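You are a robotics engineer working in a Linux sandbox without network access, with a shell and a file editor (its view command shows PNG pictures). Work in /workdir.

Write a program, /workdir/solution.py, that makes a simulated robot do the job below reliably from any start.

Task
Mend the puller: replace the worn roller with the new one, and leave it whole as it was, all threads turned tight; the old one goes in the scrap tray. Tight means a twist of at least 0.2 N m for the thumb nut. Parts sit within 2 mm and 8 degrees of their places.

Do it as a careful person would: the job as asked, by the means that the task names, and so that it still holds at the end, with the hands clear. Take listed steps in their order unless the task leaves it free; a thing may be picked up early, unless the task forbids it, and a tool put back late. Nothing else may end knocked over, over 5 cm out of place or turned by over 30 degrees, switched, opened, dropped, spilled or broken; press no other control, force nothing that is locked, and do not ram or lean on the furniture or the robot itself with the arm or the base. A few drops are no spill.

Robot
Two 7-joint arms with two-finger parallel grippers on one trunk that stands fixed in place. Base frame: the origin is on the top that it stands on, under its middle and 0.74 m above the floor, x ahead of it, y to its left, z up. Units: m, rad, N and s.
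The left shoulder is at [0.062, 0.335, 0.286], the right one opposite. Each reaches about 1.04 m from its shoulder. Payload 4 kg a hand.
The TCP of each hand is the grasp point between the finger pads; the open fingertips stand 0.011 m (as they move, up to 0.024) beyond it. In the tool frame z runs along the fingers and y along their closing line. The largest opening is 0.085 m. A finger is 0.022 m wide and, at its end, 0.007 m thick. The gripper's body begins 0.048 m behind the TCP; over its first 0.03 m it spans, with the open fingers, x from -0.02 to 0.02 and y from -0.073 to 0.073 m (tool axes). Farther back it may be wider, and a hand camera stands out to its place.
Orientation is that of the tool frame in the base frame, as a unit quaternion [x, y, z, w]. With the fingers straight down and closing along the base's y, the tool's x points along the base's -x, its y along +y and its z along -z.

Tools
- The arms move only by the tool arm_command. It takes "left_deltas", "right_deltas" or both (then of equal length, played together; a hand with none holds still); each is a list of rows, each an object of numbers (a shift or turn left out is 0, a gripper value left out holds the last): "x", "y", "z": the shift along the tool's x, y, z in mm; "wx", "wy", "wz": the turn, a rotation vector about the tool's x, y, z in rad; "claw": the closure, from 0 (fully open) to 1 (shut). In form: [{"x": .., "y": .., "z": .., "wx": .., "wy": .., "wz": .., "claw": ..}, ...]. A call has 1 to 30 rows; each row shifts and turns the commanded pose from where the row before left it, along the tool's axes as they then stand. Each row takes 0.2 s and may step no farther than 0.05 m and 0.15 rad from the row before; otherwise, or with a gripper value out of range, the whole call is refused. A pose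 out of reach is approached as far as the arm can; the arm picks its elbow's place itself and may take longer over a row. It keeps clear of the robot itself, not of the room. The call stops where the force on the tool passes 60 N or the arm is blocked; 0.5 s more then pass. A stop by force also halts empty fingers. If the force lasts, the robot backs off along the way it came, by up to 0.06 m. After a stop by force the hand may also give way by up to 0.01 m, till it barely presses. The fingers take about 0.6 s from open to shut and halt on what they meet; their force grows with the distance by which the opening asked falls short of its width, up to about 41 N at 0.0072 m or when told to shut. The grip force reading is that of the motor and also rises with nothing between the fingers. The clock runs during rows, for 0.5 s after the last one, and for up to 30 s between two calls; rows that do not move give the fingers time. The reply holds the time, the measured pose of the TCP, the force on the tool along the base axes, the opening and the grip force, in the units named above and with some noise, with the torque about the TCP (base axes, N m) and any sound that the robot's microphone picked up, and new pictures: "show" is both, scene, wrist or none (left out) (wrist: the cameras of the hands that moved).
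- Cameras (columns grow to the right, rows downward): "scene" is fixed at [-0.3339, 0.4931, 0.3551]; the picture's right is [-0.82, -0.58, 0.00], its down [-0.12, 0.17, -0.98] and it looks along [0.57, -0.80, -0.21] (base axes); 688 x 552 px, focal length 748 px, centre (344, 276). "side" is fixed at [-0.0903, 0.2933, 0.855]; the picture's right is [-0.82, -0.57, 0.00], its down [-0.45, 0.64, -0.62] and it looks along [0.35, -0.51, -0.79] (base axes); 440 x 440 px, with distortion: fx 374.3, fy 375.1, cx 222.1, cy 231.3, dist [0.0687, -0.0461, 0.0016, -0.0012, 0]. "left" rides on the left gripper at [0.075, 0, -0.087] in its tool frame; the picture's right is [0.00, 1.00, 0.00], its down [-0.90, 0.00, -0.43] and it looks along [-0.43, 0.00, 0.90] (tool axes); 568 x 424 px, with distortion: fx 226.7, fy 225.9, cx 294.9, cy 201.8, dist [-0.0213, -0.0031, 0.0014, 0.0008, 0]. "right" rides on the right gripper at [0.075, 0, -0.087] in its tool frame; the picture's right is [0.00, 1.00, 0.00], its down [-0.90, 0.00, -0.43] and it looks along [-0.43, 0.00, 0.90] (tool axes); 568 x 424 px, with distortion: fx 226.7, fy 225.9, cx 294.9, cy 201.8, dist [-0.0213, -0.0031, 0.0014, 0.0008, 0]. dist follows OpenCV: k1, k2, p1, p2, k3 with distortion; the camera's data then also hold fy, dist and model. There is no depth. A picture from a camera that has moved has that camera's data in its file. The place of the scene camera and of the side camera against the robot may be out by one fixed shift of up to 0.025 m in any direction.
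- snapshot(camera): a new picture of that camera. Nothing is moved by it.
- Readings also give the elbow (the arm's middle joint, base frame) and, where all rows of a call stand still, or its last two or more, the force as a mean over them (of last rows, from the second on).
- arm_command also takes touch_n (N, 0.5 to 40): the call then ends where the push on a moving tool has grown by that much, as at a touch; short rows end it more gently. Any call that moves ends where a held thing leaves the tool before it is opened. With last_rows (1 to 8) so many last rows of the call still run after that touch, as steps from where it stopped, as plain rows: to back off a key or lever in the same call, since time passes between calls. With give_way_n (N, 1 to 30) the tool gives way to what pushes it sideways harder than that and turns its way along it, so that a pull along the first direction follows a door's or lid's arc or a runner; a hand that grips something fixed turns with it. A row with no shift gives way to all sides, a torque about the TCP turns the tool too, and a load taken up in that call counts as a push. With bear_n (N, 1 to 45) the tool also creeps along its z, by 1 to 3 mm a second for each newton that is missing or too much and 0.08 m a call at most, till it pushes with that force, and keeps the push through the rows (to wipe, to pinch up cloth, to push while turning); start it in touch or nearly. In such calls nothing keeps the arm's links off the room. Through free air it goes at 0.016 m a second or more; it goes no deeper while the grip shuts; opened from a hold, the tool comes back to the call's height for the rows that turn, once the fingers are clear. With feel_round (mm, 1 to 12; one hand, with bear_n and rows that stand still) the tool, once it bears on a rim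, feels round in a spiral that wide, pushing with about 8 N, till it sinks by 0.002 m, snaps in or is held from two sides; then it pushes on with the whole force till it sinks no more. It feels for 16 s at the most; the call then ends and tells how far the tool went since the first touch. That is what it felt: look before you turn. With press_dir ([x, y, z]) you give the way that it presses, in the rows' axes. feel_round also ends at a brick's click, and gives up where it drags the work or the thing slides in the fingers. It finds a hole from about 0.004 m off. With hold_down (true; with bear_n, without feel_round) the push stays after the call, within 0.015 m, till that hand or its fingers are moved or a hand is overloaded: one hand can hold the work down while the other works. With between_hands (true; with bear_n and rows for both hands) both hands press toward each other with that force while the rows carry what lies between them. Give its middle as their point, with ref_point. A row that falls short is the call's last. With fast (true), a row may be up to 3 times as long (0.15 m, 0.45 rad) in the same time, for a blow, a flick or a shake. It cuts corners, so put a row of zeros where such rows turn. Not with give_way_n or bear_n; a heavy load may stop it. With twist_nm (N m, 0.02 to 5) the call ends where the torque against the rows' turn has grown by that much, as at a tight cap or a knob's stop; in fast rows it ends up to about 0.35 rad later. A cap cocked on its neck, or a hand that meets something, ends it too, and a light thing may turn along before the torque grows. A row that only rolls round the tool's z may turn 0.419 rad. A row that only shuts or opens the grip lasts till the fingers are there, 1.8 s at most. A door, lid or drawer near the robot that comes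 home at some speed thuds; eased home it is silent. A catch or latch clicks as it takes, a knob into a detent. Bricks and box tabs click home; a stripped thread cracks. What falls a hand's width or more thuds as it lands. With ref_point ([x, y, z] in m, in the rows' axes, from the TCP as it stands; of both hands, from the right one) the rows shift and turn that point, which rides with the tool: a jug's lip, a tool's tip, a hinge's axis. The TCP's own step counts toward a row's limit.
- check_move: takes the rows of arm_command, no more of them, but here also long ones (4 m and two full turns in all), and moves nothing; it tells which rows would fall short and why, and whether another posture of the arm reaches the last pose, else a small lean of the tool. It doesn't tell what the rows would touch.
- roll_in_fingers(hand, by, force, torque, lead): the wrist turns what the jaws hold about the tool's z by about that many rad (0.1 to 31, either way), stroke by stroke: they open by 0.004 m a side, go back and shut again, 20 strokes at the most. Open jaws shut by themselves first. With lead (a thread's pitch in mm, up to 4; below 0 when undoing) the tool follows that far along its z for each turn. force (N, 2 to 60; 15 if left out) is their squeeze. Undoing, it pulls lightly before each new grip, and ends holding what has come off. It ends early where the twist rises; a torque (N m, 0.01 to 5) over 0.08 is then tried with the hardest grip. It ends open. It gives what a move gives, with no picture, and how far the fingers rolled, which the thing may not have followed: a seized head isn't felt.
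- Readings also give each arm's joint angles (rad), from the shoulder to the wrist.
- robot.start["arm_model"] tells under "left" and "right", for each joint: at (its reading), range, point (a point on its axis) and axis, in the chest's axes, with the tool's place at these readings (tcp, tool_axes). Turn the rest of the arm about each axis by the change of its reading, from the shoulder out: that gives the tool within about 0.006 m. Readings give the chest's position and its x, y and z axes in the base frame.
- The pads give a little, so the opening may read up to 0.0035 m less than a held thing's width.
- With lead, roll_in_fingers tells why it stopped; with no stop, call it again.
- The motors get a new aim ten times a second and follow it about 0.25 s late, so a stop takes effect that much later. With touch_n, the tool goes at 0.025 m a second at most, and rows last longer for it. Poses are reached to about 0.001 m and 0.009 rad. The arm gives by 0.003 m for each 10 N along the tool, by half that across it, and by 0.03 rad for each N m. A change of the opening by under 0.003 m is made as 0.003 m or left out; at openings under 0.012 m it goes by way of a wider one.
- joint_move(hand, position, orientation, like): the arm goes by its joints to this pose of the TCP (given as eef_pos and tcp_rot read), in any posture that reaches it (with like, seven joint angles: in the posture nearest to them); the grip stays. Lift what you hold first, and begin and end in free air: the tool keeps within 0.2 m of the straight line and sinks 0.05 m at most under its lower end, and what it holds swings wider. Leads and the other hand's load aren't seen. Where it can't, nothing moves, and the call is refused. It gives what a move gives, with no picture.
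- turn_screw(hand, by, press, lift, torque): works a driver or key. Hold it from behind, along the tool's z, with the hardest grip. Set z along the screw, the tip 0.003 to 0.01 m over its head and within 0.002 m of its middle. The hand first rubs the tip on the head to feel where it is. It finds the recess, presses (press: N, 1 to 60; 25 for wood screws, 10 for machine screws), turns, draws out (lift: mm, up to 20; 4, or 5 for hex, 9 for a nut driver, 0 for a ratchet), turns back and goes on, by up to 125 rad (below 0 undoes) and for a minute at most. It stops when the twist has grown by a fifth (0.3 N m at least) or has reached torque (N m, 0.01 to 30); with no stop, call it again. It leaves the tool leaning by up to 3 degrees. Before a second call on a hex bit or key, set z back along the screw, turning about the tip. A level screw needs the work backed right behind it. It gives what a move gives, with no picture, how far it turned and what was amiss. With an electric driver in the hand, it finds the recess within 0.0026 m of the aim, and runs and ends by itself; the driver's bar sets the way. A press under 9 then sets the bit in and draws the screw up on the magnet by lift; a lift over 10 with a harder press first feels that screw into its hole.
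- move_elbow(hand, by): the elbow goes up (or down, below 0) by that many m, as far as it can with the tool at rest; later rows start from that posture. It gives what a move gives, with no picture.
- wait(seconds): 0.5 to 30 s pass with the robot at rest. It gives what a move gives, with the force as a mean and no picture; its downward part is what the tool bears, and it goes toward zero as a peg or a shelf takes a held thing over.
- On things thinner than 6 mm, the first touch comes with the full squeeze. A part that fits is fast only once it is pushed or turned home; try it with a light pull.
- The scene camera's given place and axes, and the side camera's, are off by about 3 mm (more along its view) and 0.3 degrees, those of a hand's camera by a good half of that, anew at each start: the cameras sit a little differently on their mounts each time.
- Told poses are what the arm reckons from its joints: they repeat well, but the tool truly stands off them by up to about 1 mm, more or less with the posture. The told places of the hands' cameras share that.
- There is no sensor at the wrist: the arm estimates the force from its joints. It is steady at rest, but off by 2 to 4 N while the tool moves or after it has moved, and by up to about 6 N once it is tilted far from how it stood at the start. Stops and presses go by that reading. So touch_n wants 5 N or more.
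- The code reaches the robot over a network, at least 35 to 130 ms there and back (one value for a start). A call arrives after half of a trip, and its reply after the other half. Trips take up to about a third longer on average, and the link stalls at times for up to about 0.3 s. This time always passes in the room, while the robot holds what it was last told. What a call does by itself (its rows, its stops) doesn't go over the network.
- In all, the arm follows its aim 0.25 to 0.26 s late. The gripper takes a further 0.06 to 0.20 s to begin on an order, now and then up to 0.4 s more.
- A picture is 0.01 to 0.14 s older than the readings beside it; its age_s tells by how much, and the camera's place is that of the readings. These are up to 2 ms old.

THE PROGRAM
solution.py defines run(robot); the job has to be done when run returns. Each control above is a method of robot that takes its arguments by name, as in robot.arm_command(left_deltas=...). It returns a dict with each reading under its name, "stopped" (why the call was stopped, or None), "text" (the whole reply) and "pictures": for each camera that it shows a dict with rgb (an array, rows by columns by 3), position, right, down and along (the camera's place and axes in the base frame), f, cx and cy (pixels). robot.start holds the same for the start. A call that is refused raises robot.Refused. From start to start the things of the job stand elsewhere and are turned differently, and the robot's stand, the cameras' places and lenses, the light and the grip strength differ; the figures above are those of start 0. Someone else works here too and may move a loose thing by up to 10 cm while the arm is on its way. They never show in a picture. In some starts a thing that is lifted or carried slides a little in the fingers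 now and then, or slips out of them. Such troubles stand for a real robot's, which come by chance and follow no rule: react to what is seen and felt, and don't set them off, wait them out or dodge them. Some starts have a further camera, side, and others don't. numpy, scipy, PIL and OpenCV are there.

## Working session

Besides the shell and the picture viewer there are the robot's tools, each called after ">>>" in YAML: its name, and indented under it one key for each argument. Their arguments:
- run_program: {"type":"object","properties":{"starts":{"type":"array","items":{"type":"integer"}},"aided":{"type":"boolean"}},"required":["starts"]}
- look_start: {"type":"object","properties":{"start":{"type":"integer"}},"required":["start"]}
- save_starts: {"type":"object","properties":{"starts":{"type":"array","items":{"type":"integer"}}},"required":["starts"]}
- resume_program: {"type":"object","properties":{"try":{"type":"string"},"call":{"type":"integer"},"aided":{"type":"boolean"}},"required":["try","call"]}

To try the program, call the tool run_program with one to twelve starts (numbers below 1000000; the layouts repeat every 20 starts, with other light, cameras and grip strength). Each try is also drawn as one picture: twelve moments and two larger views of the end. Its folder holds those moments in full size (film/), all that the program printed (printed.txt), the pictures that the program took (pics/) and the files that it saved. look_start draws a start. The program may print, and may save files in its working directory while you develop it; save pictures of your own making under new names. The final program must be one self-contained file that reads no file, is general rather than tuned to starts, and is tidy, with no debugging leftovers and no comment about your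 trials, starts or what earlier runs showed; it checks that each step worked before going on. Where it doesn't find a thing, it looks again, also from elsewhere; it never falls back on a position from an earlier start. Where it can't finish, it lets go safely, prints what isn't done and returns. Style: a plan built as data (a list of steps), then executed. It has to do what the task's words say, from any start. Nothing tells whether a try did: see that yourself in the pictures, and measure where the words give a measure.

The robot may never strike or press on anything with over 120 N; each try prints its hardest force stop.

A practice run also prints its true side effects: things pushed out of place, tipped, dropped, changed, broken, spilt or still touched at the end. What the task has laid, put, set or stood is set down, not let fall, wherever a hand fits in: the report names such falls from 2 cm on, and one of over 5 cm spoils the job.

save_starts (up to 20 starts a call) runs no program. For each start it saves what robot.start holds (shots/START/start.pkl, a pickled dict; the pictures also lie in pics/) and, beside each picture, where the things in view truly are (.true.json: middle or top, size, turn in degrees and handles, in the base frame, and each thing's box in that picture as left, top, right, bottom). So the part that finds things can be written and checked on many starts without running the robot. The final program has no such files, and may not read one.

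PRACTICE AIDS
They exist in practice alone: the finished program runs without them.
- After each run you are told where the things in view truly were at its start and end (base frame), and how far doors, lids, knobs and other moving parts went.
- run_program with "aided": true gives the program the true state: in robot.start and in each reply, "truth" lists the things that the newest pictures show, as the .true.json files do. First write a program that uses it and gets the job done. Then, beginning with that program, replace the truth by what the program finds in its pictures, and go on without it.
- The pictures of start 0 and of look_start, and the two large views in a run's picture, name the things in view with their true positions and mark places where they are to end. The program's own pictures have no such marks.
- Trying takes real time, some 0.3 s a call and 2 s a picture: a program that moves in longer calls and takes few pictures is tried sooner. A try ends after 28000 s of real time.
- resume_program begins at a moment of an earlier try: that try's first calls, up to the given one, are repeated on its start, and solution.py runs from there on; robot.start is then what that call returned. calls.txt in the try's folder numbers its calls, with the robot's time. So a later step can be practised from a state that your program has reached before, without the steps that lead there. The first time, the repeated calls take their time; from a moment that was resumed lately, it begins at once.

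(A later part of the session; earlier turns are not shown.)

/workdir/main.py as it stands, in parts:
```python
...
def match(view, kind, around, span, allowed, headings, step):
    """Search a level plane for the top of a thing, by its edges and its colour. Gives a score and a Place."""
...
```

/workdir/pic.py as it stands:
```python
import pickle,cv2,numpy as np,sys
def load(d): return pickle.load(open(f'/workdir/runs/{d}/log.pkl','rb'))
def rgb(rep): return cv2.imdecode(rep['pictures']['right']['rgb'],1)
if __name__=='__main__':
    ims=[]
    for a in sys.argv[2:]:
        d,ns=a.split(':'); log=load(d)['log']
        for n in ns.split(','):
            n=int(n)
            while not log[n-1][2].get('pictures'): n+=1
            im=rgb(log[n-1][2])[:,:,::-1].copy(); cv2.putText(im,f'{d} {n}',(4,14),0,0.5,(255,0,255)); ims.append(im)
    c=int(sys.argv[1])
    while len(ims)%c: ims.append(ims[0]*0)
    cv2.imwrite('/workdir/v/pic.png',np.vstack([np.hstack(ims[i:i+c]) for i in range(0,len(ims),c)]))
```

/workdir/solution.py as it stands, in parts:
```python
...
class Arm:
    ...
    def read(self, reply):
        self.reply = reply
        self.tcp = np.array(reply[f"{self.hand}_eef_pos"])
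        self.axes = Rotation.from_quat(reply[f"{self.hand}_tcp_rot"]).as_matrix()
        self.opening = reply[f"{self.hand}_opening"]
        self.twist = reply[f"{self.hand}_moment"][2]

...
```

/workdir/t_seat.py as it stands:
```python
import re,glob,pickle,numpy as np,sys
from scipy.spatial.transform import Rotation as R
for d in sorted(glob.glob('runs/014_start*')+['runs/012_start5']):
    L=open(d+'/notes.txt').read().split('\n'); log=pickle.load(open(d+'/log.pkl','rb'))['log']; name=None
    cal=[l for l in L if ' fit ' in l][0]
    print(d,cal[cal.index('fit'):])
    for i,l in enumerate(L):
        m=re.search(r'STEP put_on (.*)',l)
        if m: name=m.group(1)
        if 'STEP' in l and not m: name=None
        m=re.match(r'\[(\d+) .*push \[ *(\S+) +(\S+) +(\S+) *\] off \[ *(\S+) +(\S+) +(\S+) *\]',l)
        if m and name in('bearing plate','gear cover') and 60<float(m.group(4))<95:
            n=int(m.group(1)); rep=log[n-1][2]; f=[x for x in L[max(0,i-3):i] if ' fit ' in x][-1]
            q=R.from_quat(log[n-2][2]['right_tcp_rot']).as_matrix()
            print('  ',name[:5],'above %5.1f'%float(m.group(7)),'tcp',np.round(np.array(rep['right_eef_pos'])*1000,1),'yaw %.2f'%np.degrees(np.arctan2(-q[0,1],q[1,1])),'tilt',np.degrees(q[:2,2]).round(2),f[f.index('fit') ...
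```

```bash
cd /workdir; python3 t_seat.py | cut -c1-200
```

```text
runs/012_start5 fit 0.89 [289.5  24.7  -1.3   0.6  -0.1  -3.3   1.8  -1.6   6.1]
   beari above   0.8 tcp [289.7  24.3  68.9] yaw -90.40 tilt [-0.   -0.16] fit 0.95 [ 0.1  0.2 -0.7  2.  -0.7] [-0.4, 1.1, 2.0] [-0.1, 0.0, 0.05]
   gear  above   1.0 tcp [289.7  24.5  90.3] yaw -90.16 tilt [0.08 0.24] fit 0.96 [-0.1  0.2 -0.3  2.4 -4.7] [1.5, 1.8, -0.6] [-0.49, 0.19, 0.09]
runs/014_start40 fit 0.89 [139.9  25.   -1.    0.    0.4   1.    0.9   2.5  -1.3]
   beari above  30.6 tcp [140.3  26.1  97.8] yaw -90.32 tilt [-0.16  0.  ] fit 0.96 [ 0.2  0.1 -0.6 -2.2  4.2] [-0.4, -0.1, 1.3] [0.07, -0.03, 0.06]
   beari above   1.0 tcp [139.8  25.   68.4] yaw -89.84 tilt [-0.32 -0.  ] fit 0.96 [-0.1  0.1 -0.5  0.1  2.9] [-1.9, 1.2, 1.6] [-0.34, -0.26, 0.12]
   gear  above   0.9 tcp [139.9  24.8  90.7] yaw -89.84 tilt [-0.08  0.24] fit 0.91 [ 0.   0.  -0.5 -1.2 -0.7] [-0.6, 0.9, 1.7] [-0.08, -0.01, 0.27]
runs/014_start41 fit 0.82 [239.9  25.6  -1.1  -3.   -0.4   1.6  -0.7   3.3   3.9]
   beari above  25.5 tcp [240.2  25.5  93.3] yaw -90.16 tilt [-0.08 -0.08] fit 0.84 [ 0.   0.1 -0.9  5.2  4.6] [0.0, -1.2, 1.6] [0.08, -0.06, 0.16]
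   beari above  25.0 tcp [240.4  25.8  92.1] yaw -90.00 tilt [0.16 0.  ] fit 0.86 [ 0.1  0.1 -0.7  5.   0. ] [1.0, -0.3, 1.5] [-0.01, 0.14, 0.0]
   beari above  15.0 tcp [239.9  25.9  82.2] yaw -90.08 tilt [-0.16  0.  ] fit 0.85 [-0.   0.1 -0.8  2.4 -2.1] [0.4, -0.2, -4.7] [0.32, 0.06, 0.16]
   beari above   0.9 tcp [240.4  25.5  68.6] yaw -90.00 tilt [0. 0.] fit 0.90 [-0.4  0.1 -1.   4.6  3.7] [1.1, 0.3, 1.0] [-0.17, 0.14, -0.02]
   gear  above   9.5 tcp [240.1  25.9  98.8] yaw -89.92 tilt [-0.08  0.08] fit 0.86 [ 0.3  0.  -0.5  1.3  1.7] [0.1, -0.4, 0.1] [0.07, 0.07, 0.02]
   gear  above   9.8 tcp [240.4  26.5  99. ] yaw -90.00 tilt [-0.08  0.08] fit 0.90 [ 0.  -0.  -0.2  3.8  2.2] [0.6, -1.9, 1.9] [0.61, 0.08, 0.06]
   gear  above   8.1 tcp [240.2  25.6  97.2] yaw -90.08 tilt [-0.08 -0.08] fit 0.82 [-0.1 -0.1 -0.5  3.4  4.8] [0.7, -0.2, -1.2] [-0.1, 0.0, 0.0]
   gear  above   9.2 tcp [240.1  26.   98.7] yaw -90.16 tilt [0. 0.] fit 0.85 [ 0.2  0.  -0.6  3.3 -1.7] [-0.2, -1.7, 0.2] [0.31, -0.11, 0.0]
   gear  above   9.4 tcp [240.1  25.9  98.8] yaw -90.16 tilt [-0.08 -0.08] fit 0.84 [ 0.1 -0.1 -0.4  1.4  3.7] [-0.8, -1.0, 1.5] [-0.19, -0.27, 0.15]
   gear  above   8.5 tcp [240.2  26.   97.9] yaw -90.32 tilt [-0.08 -0.08] fit 0.85 [ 0.1  0.  -0.5  3.8  3.7] [0.0, -1.2, -0.7] [0.27, 0.05, -0.09]
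   gear  above   4.8 tcp [240.2  26.3  94. ] yaw -89.84 tilt [-0.08  0.08] fit 0.89 [ 0.1  0.  -0.5  6.2  2.1] [0.2, -0.7, -1.1] [0.07, -0.02, -0.14]
   gear  above   1.0 tcp [239.3  25.5  90.2] yaw -90.16 tilt [ 0.16 -0.  ] fit 0.83 [-0.3 -0.1 -0.5  2.   2.8] [0.8, -0.9, 1.7] [0.13, -0.05, 0.04]
runs/014_start46 fit 0.81 [240.1  75.5  -4.9   0.5   0.8  -0.1   2.3   1.2   2.4]
   beari above   1.0 tcp [240.3  75.3  68.3] yaw -90.16 tilt [-0.08  0.08] fit 0.85 [ 0.2 -0.1 -0.7  5.3 -1.1] [1.2, -0.4, 0.4] [-0.02, 0.14, -0.06]
   gear  above   8.5 tcp [240.5  75.4  97.9] yaw -90.16 tilt [ 0.16 -0.  ] fit 0.94 [ 0.6 -0.1 -1.1  7.2  1.1] [-0.4, -1.9, 3.3] [0.32, 0.03, 0.0]
   gear  above   1.0 tcp [240.1  75.9  90.3] yaw -90.40 tilt [ 0.4  -0.08] fit 0.93 [-0.2 -0.2 -0.4  7.5  4.6] [1.3, -0.9, 3.1] [0.13, 0.33, -0.04]
runs/014_start48 fit 0.85 [290.   24.7  -4.1  -0.9  -0.8   0.5   2.    1.1   3.2]
   beari above  31.4 tcp [290.2  25.3  98.7] yaw -90.65 tilt [0. 0.] fit 0.84 [ 0.4  0.  -0.6 -3.2  3.6] [-1.4, -0.7, 1.0] [0.21, -0.13, 0.24]
   beari above   0.9 tcp [290.4  25.6  68.4] yaw -90.49 tilt [0. 0.] fit 0.84 [ 0.   0.  -0.8 -6.9  3.6] [-0.7, -0.4, 3.7] [0.04, 0.05, 0.21]
   gear  above   0.9 tcp [290.   24.9  90.1] yaw -90.00 tilt [0.   0.16] fit 0.86 [ 0.1 -0.  -0.7 -4.5  3.3] [-0.5, 0.6, 2.4] [0.0, 0.18, 0.22]
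runs/014_start50 fit 0.85 [289.8  74.    0.1  -0.1  -2.2  -1.9  -0.3  -1.2   0.9]
   beari above   1.2 tcp [289.9  74.5  67.9] yaw -90.16 tilt [-0.   -0.16] fit 0.90 [ 0.2  0.1 -0.8  0.6  6.9] [-1.8, 0.3, 2.8] [-0.06, -0.26, 0.13]
   gear  above   4.5 tcp [290.3  74.2  94. ] yaw -89.84 tilt [-0.08 -0.08] fit 0.87 [-0.2  0.1 -0.8 -1.3 -5.5] [-1.3, -1.9, 8.3] [-0.12, -0.09, 0.23]
   gear  above   0.7 tcp [290.3  73.8  90.4] yaw -90.16 tilt [-0.08  0.08] fit 0.89 [ 0.3  0.1 -0.8 -5.8 -2. ] [0.0, 1.4, 0.6] [-0.16, 0.0, 0.15]
runs/014_start51 fit 0.91 [140.3  75.8   3.1   0.7   0.3   1.8  -2.9   0.    1.7]
   beari above  30.3 tcp [140.7  76.2  97.4] yaw -89.84 tilt [-0.24  0.24] fit 0.97 [ 0.5  0.3 -0.3  6.   0.2] [-0.7, -0.5, -1.1] [-0.01, -0.15, -0.03]
   beari above  31.4 tcp [140.3  76.2  98.8] yaw -89.92 tilt [-0.    0.16] fit 0.93 [ 0.2  0.2 -0.2  2.8  2.4] [1.4, -3.3, -0.3] [0.3, 0.21, 0.01]
   beari above   0.7 tcp [140.4  76.1  68.1] yaw -90.00 tilt [0. 0.] fit 0.92 [-0.4  0.3 -0.3  2.8 -0.7] [0.0, -1.9, 0.9] [0.08, -0.18, 0.15]
   gear  above   4.7 tcp [140.4  75.8  93.9] yaw -89.60 tilt [0.08 0.08] fit 0.96 [ 0.1  0.3 -0.4  2.7 -1.8] [0.7, 0.1, -0.7] [0.08, 0.01, 0.07]
   gear  above   8.4 tcp [140.5  77.   97.3] yaw -89.60 tilt [-0.    0.16] fit 0.96 [ 0.2  0.2 -0.4 -0.9  1.6] [0.8, -0.4, -2.2] [0.07, 0.09, 0.08]
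   gear  above   8.4 tcp [140.2  75.7  97.1] yaw -89.84 tilt [0.16 0.  ] fit 0.93 [ 0.4  0.2 -0.2  5.3  1. ] [-0.3, -1.4, -0.9] [0.06, 0.01, 0.04]
   gear  above   0.6 tcp [140.1  75.4  89.7] yaw -89.84 tilt [-0.    0.16] fit 0.93 [-0.4  0.2 -0.2  2.1  1.6] [-1.1, -0.2, -0.5] [0.12, -0.02, 0.15]
runs/014_start53 fit 0.85 [239.9  74.9  -1.4   1.8  -1.2  -1.2  -0.    0.6   0.9]
   beari above  30.3 tcp [240.6  75.6  97.5] yaw -89.92 tilt [-0.16 -0.  ] fit 0.87 [-0.  -0.1 -0.7 -0.5  3.8] [-0.1, -0.1, -0.5] [-0.11, -0.29, -0.12]
   beari above  31.3 tcp [240.5  75.2  98.8] yaw -90.16 tilt [ 0.08 -0.08] fit 0.91 [ 0.3 -0.1 -0.5 -2.3  2.5] [-0.8, -0.1, 2.8] [-0.22, -0.18, -0.08]
   beari above   1.1 tcp [240.   75.5  68.2] yaw -90.08 tilt [ 0.4  -0.08] fit 0.91 [ 0.3 -0.1 -0.7  1.4  3.6] [0.8, -0.7, 1.9] [-0.06, 0.12, 0.0]
   gear  above   0.8 tcp [240.3  74.9  90.3] yaw -89.92 tilt [0.08 0.24] fit 0.91 [-0.2 -0.1 -0.2  4.2  0.1] [-0.4, 0.0, 2.7] [-0.24, -0.13, 0.12]
runs/014_start55 fit 0.90 [140.4  75.5   1.2   1.9   0.2  -3.2   0.3   0.    0.1]
   beari above  25.1 tcp [140.6  75.7  92.1] yaw -89.92 tilt [-0.    0.16] fit 0.96 [-0.1  0.1  0.   3.1 -1.1] [0.4, 0.0, 2.4] [0.02, 0.1, 0.13]
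   beari above   1.4 tcp [140.4  75.4  68.4] yaw -89.84 tilt [ 0.08 -0.24] fit 0.95 [ 0.1  0.1  0.   0.7 -0.2] [1.2, -0.3, 5.3] [-0.26, 0.12, 0.15]
   gear  above   5.0 tcp [140.7  76.2  94. ] yaw -89.84 tilt [0. 0.] fit 0.96 [-0.2  0.1  0.4  2.4  0.7] [0.2, 0.1, 0.9] [-0.02, 0.03, 0.16]
   gear  above   1.2 tcp [139.8  75.3  90.8] yaw -89.84 tilt [0.32 0.  ] fit 0.94 [-0.1  0.1  0.2  1.7  2. ] [-1.3, 0.7, 1.4] [-0.04, -0.25, 0.22]
runs/014_start56 fit 0.85 [140.1  74.9   3.6  -0.9  -2.   -0.3  -4.7   0.9   0.8]
runs/014_start57 fit 0.84 [190.4  25.1  -3.9   1.7  -0.6  -0.7  -0.8   5.7   1.7]
   beari above  31.8 tcp [190.5  25.1  98.9] yaw -90.16 tilt [-0.   -0.16] fit 0.89 [ 0.3  0.1 -0.4 -2.6  1.4] [0.6, -1.3, 1.9] [0.13, 0.15, 0.14]
   beari above  31.6 tcp [190.3  25.1  99.2] yaw -90.16 tilt [0.16 0.16] fit 0.86 [ 0.7  0.1 -0.5 -3.3  0.9] [-0.1, -2.2, 1.1] [0.36, -0.01, 0.01]
   beari above  31.3 tcp [190.4  25.2  98.9] yaw -90.08 tilt [-0.08  0.08] fit 0.89 [ 0.   0.1 -0.6 -0.5  3. ] [0.4, -1.2, 1.3] [-0.04, 0.07, 0.12]
   beari above  31.7 tcp [190.7  25.4  99.1] yaw -90.16 tilt [0.08 0.08] fit 0.89 [ 0.7  0.1 -0.4  0.8  1.6] [-0.1, -2.7, 2.4] [0.18, 0.06, 0.03]
   beari above  31.8 tcp [190.6  25.3  98.9] yaw -90.16 tilt [0.08 0.24] fit 0.89 [ 0.4  0.1 -0.3  4.   0.7] [0.8, -2.6, 3.1] [0.47, 0.18, 0.1]
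   beari above  31.4 tcp [190.6  25.2  98.2] yaw -90.32 tilt [-0.08  0.08] fit 0.90 [ 0.4  0.1 -0.4  2.1  1.4] [0.5, -2.1, 2.8] [0.29, 0.08, 0.12]
   beari above  31.5 tcp [190.1  24.7  98.6] yaw -90.16 tilt [0. 0.] fit 0.91 [ 0.7  0.2 -0.4  1.6  1.4] [-0.2, -1.3, 2.8] [-0.12, -0.01, 0.02]
   beari above  31.4 tcp [190.3  24.7  98.6] yaw -90.16 tilt [0. 0.] fit 0.89 [ 0.8  0.2 -0.5  1.9  1.7] [-0.3, -1.3, 4.2] [0.08, 0.03, 0.0]
runs/014_start58 fit 0.86 [240.1  75.1   1.6  -0.5   0.    2.5   2.1  -0.2   0.1]
   beari above   0.8 tcp [240.   75.6  67.9] yaw -89.92 tilt [0.16 0.  ] fit 0.92 [ 0.   0.2 -0.6  3.   2.5] [0.3, 1.1, 3.9] [-0.48, 0.01, 0.36]
   gear  above   0.7 tcp [240.5  75.2  89.8] yaw -89.92 tilt [-0.08 -0.08] fit 0.93 [-0.2  0.1 -0.2  4.9  0.5] [-0.6, -0.1, 2.7] [-0.08, -0.02, 0.35]
runs/014_start59 fit 0.88 [240.5  75.   -4.9  -0.8   0.6   1.9   1.3   1.1   1.5]
   beari above  30.5 tcp [241.1  74.6  97.8] yaw -90.32 tilt [0.   0.16] fit 0.94 [ 0.3  0.1 -0.5  1.4  0.1] [0.3, 0.3, 0.2] [-0.12, 0.24, 0.17]
   beari above   0.7 tcp [240.5  74.7  67.8] yaw -90.16 tilt [0. 0.] fit 0.92 [ 0.2  0.1 -0.6  1.4  2.1] [0.6, 0.8, 3.8] [-0.08, 0.15, 0.0]
   gear  above   0.9 tcp [240.8  75.4  90.7] yaw -90.16 tilt [0. 0.] fit 0.92 [ 0.1  0.  -0.4  0.1 -0.2] [1.2, -1.3, 3.1] [0.16, 0.34, -0.02]
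```

```bash
cd /workdir; grep -l roll_in_fingers runs/*/solution.py; grep -n roll_in_fingers runs/00[2-8]*/solution.py | head; for f in runs/00[2-8]*/printed.txt; do grep -n -i "rolled\|roll" $f | head -8 | cut -c1-300; done
python3 - <<'E'
import pickle,numpy as np
np.set_printoptions(suppress=True,linewidth=200,precision=2)
log=pickle.load(open('runs/014_start59/log.pkl','rb'))['log']
L=open('runs/014_start59/notes.txt').read().split('\n')
print([l for l in L if 'STEP' in l and 'nut' in l][:8])
for i in list(range(26,50)):
    n,k,r=log[i]
    if 'right_elbow' in r: print(i+1,n,len(k.get('right_deltas',[])),np.array(r['right_joint angles']),np.array(r['right_elbow']),r['t'],(r['stopped'] or '')[:30])
E
```

```text
runs/003_start5/solution.py
runs/005_start5/solution.py
runs/008_start5/solution.py
runs/003_start5/solution.py:70:        r=robot.roll_in_fingers(hand='left',by=-6.28,force=40,lead=-1.25,torque=1.0); L.take(r); L.say('roll',n,down(Y)); extra(r)
runs/005_start5/solution.py:84:                r=robot.roll_in_fingers(hand='left',by=-31,force=40,lead=-1.25,torque=1.0); L.take(r); L.sync(); L.say('roll'); extra(r)
runs/008_start5/solution.py:121:                    r=robot.roll_in_fingers(hand='right',by=12.5,force=40,lead=1.25,torque=0.4); L.take(r); L.sync(); L.say('roll'); extra(r)
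2:[{'name': 'roller', 'centre': [0.249, -0.075, 0.015], 'size': [0.036, 0.036, 0.03], 'yaw': 0.0, 'tilt': 0, 'foot_top_z': [0.0, 0.03]}, {'name': 'knurled wheel', 'centre': [0.29, 0.008, 0.029], 'size': [0.026, 0.025, 0.03], 'yaw': -90.0, 'tilt': 0, 'foot_top_z': [0.014, 0.044]}, {'name': 'bearing p
34:l roll [ 0.2899 -0.035   0.1019] err [-0.1 -0.   0.9] rot [   -8.9     0.  -3141.6] F [0.8, -0.5, -1.0] M [-0.07, -0.05, -0.12] op 0.0389 g 0.1 q7 -2.093 stop None t 87.2
35:   TEXT: fingers rolled: -6.283 | strokes: 3 ['stopped', 'text', 't', 'fingers rolled', 'strokes', 'truth', 'pictures']
37:l roll [ 0.2899 -0.0353  0.103 ] err [-0.1 -0.3  2. ] rot [   4.4   -0.  3135.9] F [0.1, -0.6, 0.1] M [0.01, -0.12, -0.02] op 0.0389 g 0.0 q7 -2.098 stop None t 125.2
38:   TEXT: fingers rolled: -6.283 | strokes: 3 ['stopped', 'text', 't', 'fingers rolled', 'strokes', 'truth', 'pictures']
40:l roll [ 0.2898 -0.0351  0.1041] err [-0.2 -0.1  3.1] rot [   2.2    6.6 3134.5] F [0.4, 0.0, 0.6] M [-0.18, -0.01, -0.04] op 0.0389 g 0.1 q7 -2.084 stop None t 163.1
41:   TEXT: fingers rolled: -6.283 | strokes: 3 ['stopped', 'text', 't', 'fingers rolled', 'strokes', 'truth', 'pictures']
6:l roll [289.8 -35.2 104.7]  F [-0.4, -1.3, 0.4] M [0.11, -0.13, -0.02] op 0.0389 g 0.1 q7 -3.058  t 69.8 
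7:   TEXT: fingers rolled: -13.788 | strokes: 5
9:l roll [289.9 -35.2 106.7]  F [0.0, -0.5, 0.4] M [-0.07, -0.14, 0.0] op 0.0389 g 0.1 q7 -2.993  t 140.3 
10:   TEXT: fingers rolled: -12.392 | strokes: 5
12:l roll [290.2 -35.2 115. ]  F [-0.5, 0.0, 0.0] M [-0.1, -0.11, 0.03] op 0.0256 g 43.0 q7 -3.005 it has come off its thread and is still held t 209.4 
13:   TEXT: fingers rolled: -12.741 | strokes: 5 | stopped: it has come off its thread and is still held
27:l roll [290.3 124.8 107.5]  F [-0.2, -0.3, 0.0] M [-0.16, -0.17, -0.04] op 0.0 g 33.9 q7 -3.061 the jaws are shut, and hold nothing t 233.3 
28:   TEXT: stops so far: 1, the hardest at 64 N | fingers rolled: 0.0 | strokes: 0 | stopped: the jaws are shut, and hold nothing
158:===== worn roller 524.7077286243439
1:===== roller
86:r roll [289.6 -35.5 106.9]  F [-0.8, 1.9, 0.5] M [-0.28, -0.2, -0.2] op 0.0389 g 0.1 q7 -1.984  t 793.2 
87:   TEXT: fingers rolled: 12.497 | strokes: 5
89:r roll [289.5 -35.  104.9]  F [0.3, 1.3, -0.5] M [-0.21, 0.02, -0.12] op 0.0389 g 0.0 q7 -1.955  t 854.1 
90:   TEXT: fingers rolled: 12.497 | strokes: 5
92:r roll [289.5 -35.2 102.3]  F [1.1, 0.3, -1.4] M [-0.01, 0.11, -0.08] op 0.0389 g 0.0 q7 -1.831  t 915.9 
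93:   TEXT: fingers rolled: 12.497 | strokes: 6
95:r roll [289.6 -35.  102.2]  F [-0.1, 3.2, -2.1] M [-0.43, -0.02, -0.23] op 0.0389 g 0.0 q7 -2.243 the twist at the wrist rose to the torque asked for t 928.8 
['[23 t54] STEP unscrew right thumb nut', '[54 t150] STEP take_off right thumb nut', '[62 t160] STEP unscrew left thumb nut', '[93 t265] STEP take_off left thumb nut', '[362 t615] STEP put_on left thumb nut', '[380 t634] STEP screw_tight left thumb nut', '[401 t691] STEP screw_tight left thumb nut', '[405 t695] STEP screw_tight left thumb nut']
27 arm_command 3 [ 1.31  0.49  0.3   2.   -0.22  0.68 -1.65] [ 0.12 -0.14  0.66] 63.9 
28 arm_command 10 [ 0.36  0.82 -1.16  1.97  0.92  1.    0.38] [ 0.35 -0.23  0.58] 67.5 
29 arm_command 9 [ 1.83  0.72  1.13  2.02 -0.83  0.95 -1.04] [-0.   -0.05  0.6 ] 71.0 
30 arm_command 10 [ 0.37  0.81 -1.14  1.97  0.9   0.99  0.41] [ 0.34 -0.23  0.58] 74.3 
31 arm_command 9 [ 1.84  0.74  1.16  2.01 -0.84  0.98 -1.03] [-0.01 -0.05  0.59] 77.5 
32 arm_command 10 [ 0.38  0.79 -1.11  1.97  0.88  0.97  0.42] [ 0.34 -0.23  0.59] 81.1 
33 arm_command 9 [ 1.86  0.75  1.2   2.02 -0.87  0.99 -1.01] [-0.01 -0.05  0.59] 84.3 
34 arm_command 10 [ 0.38  0.77 -1.09  1.97  0.86  0.95  0.45] [ 0.33 -0.23  0.59] 87.6 
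35 arm_command 9 [ 1.87  0.77  1.22  2.02 -0.88  1.02 -0.99] [-0.02 -0.04  0.58] 91.2 
36 arm_command 10 [ 0.4   0.75 -1.06  1.97  0.84  0.93  0.47] [ 0.32 -0.23  0.6 ] 94.5 
37 arm_command 9 [ 1.88  0.79  1.25  2.02 -0.9   1.03 -0.97] [-0.02 -0.04  0.58] 97.7 
38 arm_command 10 [ 0.41  0.73 -1.02  1.97  0.81  0.91  0.5 ] [ 0.32 -0.23  0.6 ] 101.2 
39 arm_command 9 [ 1.89  0.81  1.28  2.01 -0.91  1.06 -0.96] [-0.03 -0.03  0.57] 104.6 
40 arm_command 10 [ 0.42  0.72 -1.    1.97  0.79  0.9   0.52] [ 0.31 -0.23  0.61] 108.1 
41 arm_command 9 [ 1.89  0.8   1.28  2.02 -0.91  1.06 -0.96] [-0.03 -0.04  0.57] 111.5 
42 arm_command 10 [ 0.42  0.72 -1.01  1.97  0.79  0.91  0.5 ] [ 0.31 -0.22  0.61] 114.8 
43 arm_command 9 [ 1.9   0.82  1.3   2.01 -0.92  1.09 -0.95] [-0.03 -0.03  0.57] 118.0 
44 arm_command 10 [ 0.43  0.7  -0.98  1.97  0.77  0.89  0.53] [ 0.31 -0.23  0.61] 121.3 
45 arm_command 9 [ 1.9   0.82  1.3   2.02 -0.93  1.07 -0.94] [-0.03 -0.03  0.57] 124.8 
46 arm_command 10 [ 0.43  0.7  -0.99  1.97  0.77  0.9   0.53] [ 0.31 -0.22  0.61] 128.1 
47 arm_command 9 [ 1.9   0.81  1.3   2.02 -0.92  1.07 -0.95] [-0.03 -0.03  0.57] 131.3 
48 arm_command 10 [ 0.43  0.7  -0.98  1.97  0.76  0.89  0.53] [ 0.31 -0.22  0.61] 134.6 
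49 arm_command 9 [ 1.9   0.81  1.3   2.02 -0.92  1.08 -0.95] [-0.03 -0.03  0.57] 137.8 
50 arm_command 10 [ 0.43  0.7  -0.98  1.96  0.76  0.9   0.54] [ 0.31 -0.23  0.61] 141.1 
```

```bash
cd /workdir; python3 - <<'E'
import pickle,numpy as np
np.set_printoptions(suppress=True,linewidth=200,precision=2)
log=pickle.load(open('runs/014_start59/log.pkl','rb'))['log']
for i in list(range(376,408)):
    n,k,r=log[i]
    if 'right_elbow' in r: print(i+1,n,len(k.get('right_deltas',[])),np.array(r['right_joint angles']),np.array(r['right_elbow']),np.array(r['right_eef_pos'])*1000,r['t'],r['right_moment'][2],(r['stopped'] or '')[:30])
print(log[30][2]['text'])
E
cat runs/008_start5/printed.txt | sed -n 84,100p | cut -c1-250; sed -n 112,128p runs/008_start5/solution.py
```

```text
377 arm_command 1 [ 0.69  0.86 -0.9   1.58  0.74  1.07 -0.22] [ 0.31 -0.14  0.56] [240.2 135.3 109.3] 631.2 0.15 
378 arm_command 1 [ 0.69  0.86 -0.9   1.58  0.74  1.07 -0.22] [ 0.31 -0.14  0.56] [240.9 135.  108.6] 632.4 0.04 
379 arm_command 3 [ 0.67  0.79 -0.95  1.52  0.67  1.18 -0.17] [ 0.29 -0.15  0.59] [241.  135.3 163.7] 633.6 0.03 
380 arm_command 1 [ 0.67  0.79 -0.95  1.52  0.67  1.19 -0.17] [ 0.3  -0.15  0.59] [240.9 135.3 163.8] 634.4 0.03 
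381 arm_command 1 [ 0.67  0.79 -0.95  1.52  0.67  1.19 -0.17] [ 0.3  -0.15  0.59] [240.9 135.3 163.8] 635.2 0.02 
382 arm_command 6 [ 0.62  0.87 -1.12  1.51  0.8   1.28  0.51] [ 0.33 -0.15  0.56] [241.  135.7 163.8] 637.0 0.01 
383 arm_command 1 [ 0.62  0.92 -1.1   1.55  0.86  1.22  0.47] [ 0.34 -0.14  0.54] [240.8 134.9 128.4] 637.9 0.15 
384 arm_command 2 [ 0.63  0.95 -1.07  1.57  0.88  1.18  0.46] [ 0.34 -0.14  0.54] [240.6 135.  109. ] 639.2 0.09 
385 arm_command 11 [ 1.82  0.91  1.14  1.64 -0.88  1.19 -1.27] [-0.01 -0.    0.54] [240.5 134.7 108.2] 643.0 0.0 
386 arm_command 2 [ 1.82  0.91  1.13  1.64 -0.88  1.18 -1.27] [-0.01 -0.    0.54] [240.5 134.7 108.2] 644.1 -0.06 
387 arm_command 2 [ 1.82  0.91  1.13  1.64 -0.88  1.18 -1.27] [-0.01 -0.    0.54] [240.5 134.7 108.2] 645.8 -0.05 
388 arm_command 9 [ 0.6   0.99 -1.16  1.59  0.96  1.22  0.4 ] [ 0.35 -0.14  0.52] [240.2 134.6 109.1] 649.7 -0.07 
389 arm_command 10 [ 1.81  0.89  1.1   1.64 -0.85  1.16 -1.29] [-0.01 -0.01  0.55] [240.8 134.4 107.9] 655.7 0.12 
390 arm_command 9 [ 0.59  1.01 -1.19  1.59  0.99  1.24  0.39] [ 0.36 -0.14  0.51] [240.  134.1 107.4] 659.2 0.11 
391 arm_command 10 [ 1.8   0.87  1.07  1.64 -0.83  1.14 -1.31] [-0.   -0.01  0.55] [240.4 134.8 108.1] 662.8 0.08 
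392 arm_command 9 [ 0.59  1.03 -1.22  1.58  1.01  1.27  0.37] [ 0.36 -0.14  0.51] [240.7 135.  107.2] 666.1 0.18 
393 arm_command 10 [ 1.79  0.86  1.04  1.64 -0.81  1.13 -1.32] [-0.   -0.01  0.56] [240.7 134.5 106.8] 669.4 0.04 
394 arm_command 9 [ 0.58  1.05 -1.25  1.58  1.03  1.28  0.36] [ 0.37 -0.14  0.5 ] [240.5 135.2 107.4] 673.1 -0.05 
395 arm_command 10 [ 1.77  0.85  1.01  1.64 -0.79  1.1  -1.34] [ 0.   -0.02  0.56] [240.5 134.7 106.4] 677.0 0.03 
396 arm_command 9 [ 0.57  1.07 -1.27  1.58  1.05  1.31  0.35] [ 0.37 -0.14  0.49] [240.8 135.  106.5] 680.2 -0.07 
397 arm_command 10 [ 1.76  0.84  0.99  1.64 -0.78  1.1  -1.35] [ 0.01 -0.02  0.56] [240.3 135.  105.9] 685.6 0.2 stopped in row 10 (right hand)
398 arm_command 9 [ 1.83  0.93  1.16  1.64 -0.91  1.2  -3.06] [-0.02  0.    0.53] [240.2 134.7 105.4] 688.8 0.15 
399 arm_command 1 [ 1.83  0.93  1.16  1.65 -0.91  1.2  -3.05] [-0.02  0.    0.54] [239.9 134.9 105.8] 689.6 0.19 
400 arm_command 1 [ 1.83  0.93  1.16  1.65 -0.91  1.2  -3.05] [-0.02  0.    0.54] [239.9 134.9 105.8] 690.6 0.19 
401 arm_command 3 [ 1.83  0.93  1.16  1.65 -0.91  1.2  -3.05] [-0.02  0.    0.54] [239.9 135.  105.8] 691.4 0.19 
402 arm_command 1 [ 1.83  0.93  1.16  1.65 -0.91  1.2  -3.05] [-0.02  0.    0.54] [239.9 134.9 105.8] 692.6 0.19 
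403 arm_command 10 [ 1.83  0.93  1.16  1.65 -0.91  1.2  -3.05] [-0.02  0.    0.54] [239.9 134.9 105.8] 693.4 0.18 
404 arm_command 1 [ 1.83  0.93  1.16  1.65 -0.91  1.2  -3.05] [-0.02  0.    0.54] [239.9 134.9 105.8] 694.4 0.18 
405 arm_command 3 [ 1.83  0.93  1.16  1.65 -0.91  1.2  -3.05] [-0.02  0.    0.54] [239.9 134.9 105.8] 695.2 0.19 
406 arm_command 1 [ 1.83  0.93  1.16  1.65 -0.91  1.2  -3.05] [-0.02  0.    0.54] [239.9 134.9 105.8] 696.3 0.19 
407 arm_command 10 [ 1.83  0.93  1.16  1.65 -0.91  1.2  -3.05] [-0.02  0.    0.54] [239.9 134.9 105.8] 697.1 0.18 
408 arm_command 1 [ 1.83  0.93  1.16  1.65 -0.91  1.2  -3.05] [-0.02  0.    0.54] [239.9 134.9 105.8] 698.1 0.19 
t: 77.5
left_eef_pos: [0.3994, 0.4497, 0.4201]
left_tcp_rot: [-0.434, 0.901, 0.0, 0.001]
left_force: [0.3, -0.5, 0.3]
left_moment: [0.11, 0.07, 0.12]
left_opening: 0.0853
left_grasp_force: 0.1
left_joint angles: [-0.401, 0.113, -0.072, 1.377, 0.009, 1.651, 2.576]
left_elbow: [0.101, 0.3529, 0.7038]
right_eef_pos: [0.241, 0.0155, 0.103]
right_tcp_rot: [0.923, -0.384, 0.0, 0.001]
right_force: [0.8, 1.0, -0.4]
right_moment: [-0.19, 0.1, -0.09]
right_opening: 0.036
right_grasp_force: 0.1
right_joint angles: [1.841, 0.742, 1.161, 2.014, -0.841, 0.979, -1.031]
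right_elbow: [-0.008, -0.05, 0.5919]
right joints allow a turn about the tool's z of: [0.524, -6.109]
chest position: [-0.0001, -0.0, 0.2858]
chest axes: [[1.0, 0.0, 0.0], [0.0, 1.0, 0.0], [0.0, 0.0, 1.0]]
===== thumb nut
r on [289.6 -35.  109.3] err [-0.4 -0.   2.7] rot [ 1.  4. -1.] F [-3.3, -1.5, 7.0] M [-0.16, 0.04, -0.05] op 0.0256 g 43.0 q7 0.246  t 741.8 
r roll [289.6 -35.5 106.9]  F [-0.8, 1.9, 0.5] M [-0.28, -0.2, -0.2] op 0.0389 g 0.1 q7 -1.984  t 793.2 
   TEXT: fingers rolled: 12.497 | strokes: 5
[([0.29, 0.085, 0.082], -92.0, 0), ([0.29, -0.035, 0.087], -86.0, 0)]
r roll [289.5 -35.  104.9]  F [0.3, 1.3, -0.5] M [-0.21, 0.02, -0.12] op 0.0389 g 0.0 q7 -1.955  t 854.1 
   TEXT: fingers rolled: 12.497 | strokes: 5
[([0.29, 0.085, 0.082], -92.0, 0), ([0.29, -0.035, 0.085], -83.0, 0)]
r roll [289.5 -35.2 102.3]  F [1.1, 0.3, -1.4] M [-0.01, 0.11, -0.08] op 0.0389 g 0.0 q7 -1.831  t 915.9 
   TEXT: fingers rolled: 12.497 | strokes: 6
[([0.29, 0.085, 0.082], -92.0, 0), ([0.29, -0.035, 0.082], -79.0, 0)]
r roll [289.6 -35.  102.2]  F [-0.1, 3.2, -2.1] M [-0.43, -0.02, -0.23] op 0.0389 g 0.0 q7 -2.243 the twist at the wrist rose to the torque asked for t 928.8 
   TEXT: fingers rolled: 0.367 | strokes: 2 | stopped: the twist at the wrist rose to the torque asked for
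[([0.29, 0.085, 0.082], -92.0, 0), ([0.29, -0.035, 0.082], -108.0, 0)]
r claw0.531 [289.6 -35.  102.2]  F [0.1, 3.2, -2.2] M [-0.43, 0.01, -0.24] op 0.0389 g 0.1 q7 -2.243  t 929.6 
            L.go([*xy,zz+0.080],Y,step=0.002,free=False,still=2,tag='on')
            if dy>0:
                for k in range(16):
                    if k: L.roll(Y+np.pi*0.25,pre=[{'claw':claw_of(w+0.01)}],tag=None)
                    L.roll(Y-np.pi*0.75,pre=[{'claw':1.0},{'z':0.6 if k>2 else 0}],post=[{'x':0.0}]*2,tag='turned',twist_nm=0.25)
                    r=L.snap('turned'); print(tr(r,name))
                    if L.rep['stopped']: extra(L.rep); break
            else:
                for k in range(5):
                    r=robot.roll_in_fingers(hand='right',by=12.5,force=40,lead=1.25,torque=0.4); L.take(r); L.sync(); L.say('roll'); extra(r)
                    s=r['stopped']; r=L.snap('rolled'); print(tr(r,name))
                    if s: break
            L.claw(claw_of(w+0.014)); L.go([*xy,0.14],quiet=True)
            continue
        L.go([*xy,z-0.0005],Y,step=0.004,free=False,still=2,tag='seat')
        L.claw(claw_of(w+0.014),quiet=True)
        L.go([*xy,0.14],Y,quiet=True); r=L.snap(name+' placed'); print(tr(r,name))
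```

```bash
cd /workdir; python3 - <<'E'
import pickle,numpy as np,glob,re
np.set_printoptions(suppress=True,linewidth=200,precision=1)
for d in sorted(glob.glob('runs/01[234]_start*')):
    try: log=pickle.load(open(d+'/log.pkl','rb'))['log']
    except Exception: continue
    L=open(d+'/notes.txt').read().split('\n')
    for i,l in enumerate(L):
        if 'TROUBLE' in l and ('left the tool' in l or 'not between' in l or 'slid' in l):
            n=int(re.match(r'\[(\d+)',l).group(1)); step=[x for x in L[:i] if 'STEP' in x][-1]; h=[x for x in L[:i] if ' hold ' in x][-1]
            m=int(re.match(r'\[(\d+)',h).group(1))
            print(d[5:],step,'|',l[:70]); 
            if n-m<12:
              for j in range(m-1,n):
                k,r=log[j][1:]
                if 'right_eef_pos' in r: print('     ',j+1,r['t'],np.array(r['right_eef_pos'])*1000,r['right_opening'],len(k['right_deltas']),(r['stopped'] or '')[:60],r.get('heard',''))
            nx=[x for x in L[i:] if 'locate' in x][:2]
            for x in nx: print('    ->',x[:150])
E
```

```text
012_start0 [167 t365] STEP take_off bearing plate | [176 t379] TROUBLE stopped in row 7 (right hand): the held thing left 
      172 374.0 [139.5  25.2  68.2] 0.044 1  
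      173 375.7 [139.5  25.4 125.9] 0.044 6  
      175 377.2 [139.8  24.5 185.3] 0.044 2  
      176 379.3 [-100.5  110.   185.2] 0.0 7 stopped in row 7 (right hand): the held thing left the tool; thud
    -> [181 t384]   locate bearing plate False [-100.5  110.     8. ] truth [-200.  243.    4.] yaw -168.0 tilt 0
    -> [188 t393]   locate bearing plate True [-199.3  242.8    8. ] truth [-200.  243.    4.] yaw -168.0 tilt 0
014_start41 [354 t600] STEP put_on large gear | [375 t625] TROUBLE the large gear has slid in the fingers
    -> [381 t630]   locate large gear True [331.2 -91.   10. ] truth [332. -92.   5.] yaw -91.0 tilt 0
    -> [397 t649]   locate large gear True [239.2  41.   63. ] truth [240.  40.  58.] yaw -90.0 tilt 0
014_start46 [170 t372] STEP take_off bearing plate | [178 t385] TROUBLE stopped in row 4 (right hand): the held thing left 
      175 380.7 [240.1  75.9  68.4] 0.0442 1  
      176 382.4 [239.6  76.1 125.9] 0.0442 6  
      178 384.7 [ 97.  143.2 124.6] 0.0144 4 stopped in row 4 (right hand): the held thing left the tool; thud
    -> [184 t390]   locate bearing plate True [ 93.3 146.6   8. ] truth [ 93. 146.   4.] yaw -89.0 tilt 0
    -> [187 t392]   locate bearing plate True [ 93.4 146.6   8. ] truth [ 93. 146.   4.] yaw -89.0 tilt 0
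014_start46 [361 t593] STEP put_on gear cover | [370 t603] TROUBLE stopped in row 3 (right hand): the held thing left 
      368 600.4 [151.7 143.9  23.4] 0.0442 1  
      369 601.3 [152.4 143.6  39.1] 0.0442 2  
      370 602.7 [151.8 143.  129.1] 0.0285 3 stopped in row 3 (right hand): the held thing left the tool; thud
    -> [376 t608]   locate gear cover True [149.9 140.7   8. ] truth [150. 140.   4.] yaw -93.0 tilt 0
    -> [391 t625]   locate gear cover True [239.9  75.4  75. ] truth [240.  75.  71.] yaw -90.0 tilt 0
014_start46 [391 t625] STEP put_on left thumb nut | [401 t634] TROUBLE stopped in row 1 (right hand): the held thing left 
      399 632.8 [232.6 206.4  27. ] 0.0256 1  
      400 633.8 [233.  206.8  42.5] 0.0256 2  
      401 634.5 [233.  206.1  53.3] 0.0 3 stopped in row 1 (right hand): the held thing left the tool; 
    -> [407 t641]   locate left thumb nut True [235.2 209.6  15. ] truth [234. 209.   8.] yaw 100.0 tilt 0
    -> [410 t643]   locate left thumb nut True [234.8 208.7  15. ] truth [234. 209.   8.] yaw 100.0 tilt 0
014_start55 [497 t840] STEP put_on right thumb nut | [532 t876] TROUBLE stopped in row 3 (right hand): the held thing left 
      530 874.2 [45.1 89.1 26.4] 0.0256 1  
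      531 875.2 [44.5 89.3 41.7] 0.0256 2  
      532 876.5 [ 44.9  89.6 123.4] 0.0 3 stopped in row 3 (right hand): the held thing left the tool; 
    -> [538 t882]   locate right thumb nut False [44.9 89.6 15. ] truth [-1. 96.  8.] yaw -55.0 tilt 0
    -> [545 t888]   locate right thumb nut True [-1.  97.3 15. ] truth [-1. 96.  8.] yaw -55.0 tilt 0
014_start56 [54 t160] STEP take_off right thumb nut | [55 t161] TROUBLE the right thumb nut is not between the fingers
      54 159.9 [140.4  15.3 109.5] 0.0256 2  
      55 160.9 [140.3  14.9 128.7] 0.0144 2  
014_start58 [462 t785] STEP put_on right thumb nut | [472 t797] TROUBLE stopped in row 3 (right hand): the held thing left 
      470 794.6 [333.1 -36.7  26.2] 0.0255 1  
      471 795.6 [332.4 -36.9  40.6] 0.0255 2  
      472 797.1 [332.8 -37.3 123.4] 0.0 3 stopped in row 3 (right hand): the held thing left the tool; thud
    -> [478 t802]   locate right thumb nut False [332.8 -37.3  15. ] truth [240. 135.  82.] yaw 39.0 tilt 0
    -> [492 t816]   locate right thumb nut True [ 198.9 -259.3   15. ] truth [ 202. -255.   13.] yaw -29.0 tilt 90
```

```bash
cd /workdir; grep -n "" runs/014_start58/notes.txt | sed -n '/\[472 /,$p' | cut -c1-170 | head -60; python3 - <<'E'
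from pic import *
log=load('014_start58')['log']
ns=[i+1 for i in range(472,len(log)) if log[i][2].get('pictures')]
print(ns)
ims=[]
for n in ns[1:7]:
    im=rgb(log[n-1][2])[:,:,::-1].copy(); cv2.putText(im,f'{n}',(4,14),0,0.5,(255,0,255)); ims.append(im)
cv2.imwrite('v/pic.png',np.vstack([np.hstack(ims[i:i+3]) for i in range(0,len(ims),3)]))
E
```

```text
283:[472 t797]    STOP stopped in row 3 (right hand): the held thing left the tool; the commanded pose is now the measured one [332.8 -37.3 123.4]
284:[472 t797]    TEXT heard: thud
285:[472 t797] TROUBLE stopped in row 3 (right hand): the held thing left the tool; the commanded pose is now the measured one
286:[474 t799] STEP put_on right thumb nut
287:[476 t800]   best [332.8 -37.3  26.6] [-90.   0.] of 187
288:[478 t802]    match 0.00 None
289:[478 t802]   locate right thumb nut False [332.8 -37.3  15. ] truth [240. 135.  82.] yaw 39.0 tilt 0
290:[479 t802]   best [332.8 -37.3 240. ] [-90.   0.] of 319
291:[481 t805]    match 0.00 (array([ 444.4, -211.3,   15. ]), 0.0)
292:[482 t805]   best [332.8  62.7 200. ] [-90.   0.] of 317
293:[485 t808]    match 0.28 (array([205.6, 134.7,  15. ]), 0.0)
294:[486 t808]   best [ 332.8 -137.3  200. ] [-90.   0.] of 305
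295:[488 t811]    match 0.53 (array([ 203.2, -254.9,   15. ]), 0.0)
296:[489 t811]   best [ 206.4 -249.4   27.4] [-120.  -20.] of 44
297:[492 t816]    match 0.43 (array([ 200.2, -258.9,   15. ]), 0.0)
298:[492 t816]    fit 0.56 [ 198.9 -259.3   -0. ]
299:[492 t816]   locate right thumb nut True [ 198.9 -259.3   15. ] truth [ 202. -255.   13.] yaw -29.0 tilt 90
300:[493 t816]   best [ 202.  -253.8   27.4] [-120.  -20.] of 41
301:[495 t818]    match 0.42 (array([ 199.9, -258.3,   15. ]), 0.0)
302:[495 t818]    fit 0.57 [ 199.4 -258.9   -0. ]
303:[495 t818]   locate right thumb nut True [ 199.4 -258.9   15. ] truth [ 202. -255.   13.] yaw -29.0 tilt 90
304:[498 t821]   hold right thumb nut [-2.  -0.  13.8] op 0.0267 grip 42.0
305:[500 t822]   best [386.  149.6  27.3] [-90. -20.] of 1748
306:[504 t830]   push [386.  149.6  26.3] off [ 0.5 -0.5  1.5] F [0.6, 0.0, 1.2]
307:[507 t834]    match 0.40 (array([387., 145.,  15.]), 0.0)
308:[507 t834]    fit 0.33 [387.4 144.3   0. ]
309:[507 t834]   locate right thumb nut True [387.4 144.3  15. ] truth [387. 147.  13.] yaw 1.0 tilt 90
310:[509 t835]   best [387.4 144.3  26.6] [-60.   0.] of 103
311:[512 t838]    match 0.30 (array([387.4, 144.3,  15. ]), 0.0)
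312:[512 t838]   locate right thumb nut False [387.4 144.3  15. ] truth [387. 147.  13.] yaw 1.0 tilt 90
313:[513 t838]   best [387.4 144.3 240. ] [-90.   0.] of 279
314:[516 t844]    match 0.41 (array([387.4, 144.3,  15. ]), 0.0)
315:[517 t844]   best [387.4 244.3 200. ] [-90.   0.] of 202
316:[520 t848]    match 0.45 (array([387.4, 145.9,  15. ]), 0.0)
317:[521 t848]   best [387.4  44.3 200. ] [-90.   0.] of 286
318:[523 t852]    match 0.31 (array([387.4, 143.9,  15. ]), 0.0)
319:[524 t852]   best [287.4 144.3 200. ] [-90.   0.] of 306
320:[526 t856]    match 0.25 (array([387. , 144.3,  15. ]), 0.0)
321:[527 t856]   best [487.4 144.3 200. ] [-90.   0.] of 171
322:[529 t859]    match 0.34 (array([387.8, 144.3,  15. ]), 0.0)
323:[530 t859]   best [387.4 244.3 330. ] [-90.  10.] of 100
324:[536 t868]    match 0.48 (array([208.6,  96.7,  15. ]), 0.0)
325:[536 t868] TROUBLE the right thumb nut is nowhere to be seen
326:[537 t869] STEP put_on right thumb nut
327:[539 t870]   best [387.4 144.3  26.6] [-60.   0.] of 103
328:[542 t876]    match 0.33 (array([386.4, 144.3,  15. ]), 0.0)
329:[542 t876]   locate right thumb nut False [387.4 144.3  15. ] truth [387. 147.  13.] yaw 1.0 tilt 90
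330:[543 t876]   best [387.4 144.3 240. ] [-90.   0.] of 279
331:[546 t881]    match 0.38 (array([195.4, 109.5,  15. ]), 0.0)
332:[547 t881]   best [387.4 244.3 200. ] [-90.   0.] of 202
333:[550 t885]    match 0.52 (array([386.2, 145.9,  15. ]), 0.0)
334:[553 t889]   hold right thumb nut [-0.4 -0.  11.6] op 0.0288 grip 42.5
335:[557 t894]    fit 0.52 [ 0.5 -0.2  0.  -0.   0. ]
336:[558 t895]   push [240.2  15.5 118.1] off [-0.4 -0.1 -0.3] F [-0.3, 1.9, -0.1]
337:[559 t897]   push [240.2  15.5 110.1] off [-0.1  0.4  4.9] F [-0.1, -1.1, 13.1]
338:[560 t898]   push [240.2  15.5 123.1] off [-0.5  0.4 -0.4] F [-0.8, 0.6, -1.8]
339:[561 t899]    fit 0.47 [ 0.5 -0.2  0.  -0.  -0. ]
340:[562 t900]   push [240.2  16.5 118.1] off [0.2 0.2 0.1] F [-0.3, 1.1, -0.3]
341:[563 t902]   push [240.2  16.5 110.1] off [-0.5  0.4  4.8] F [-1.2, -2.2, 12.7]
342:[564 t903]   push [240.2  16.5 123.1] off [-0.2  0.3 -0.4] F [0.0, 0.5, -1.7]
[478, 481, 485, 488, 492, 495, 507, 512, 516, 520, 523, 526, 529, 536, 542, 546, 550, 557, 561, 566, 571, 576, 587, 593, 596, 600, 603, 606, 609, 613, 619, 622, 626, 629, 632, 635, 639, 645, 648, 652, 655, 658, 661, 665, 671, 674, 678, 681, 684, 687, 691, 697, 700, 704, 707, 710, 713, 717]
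```

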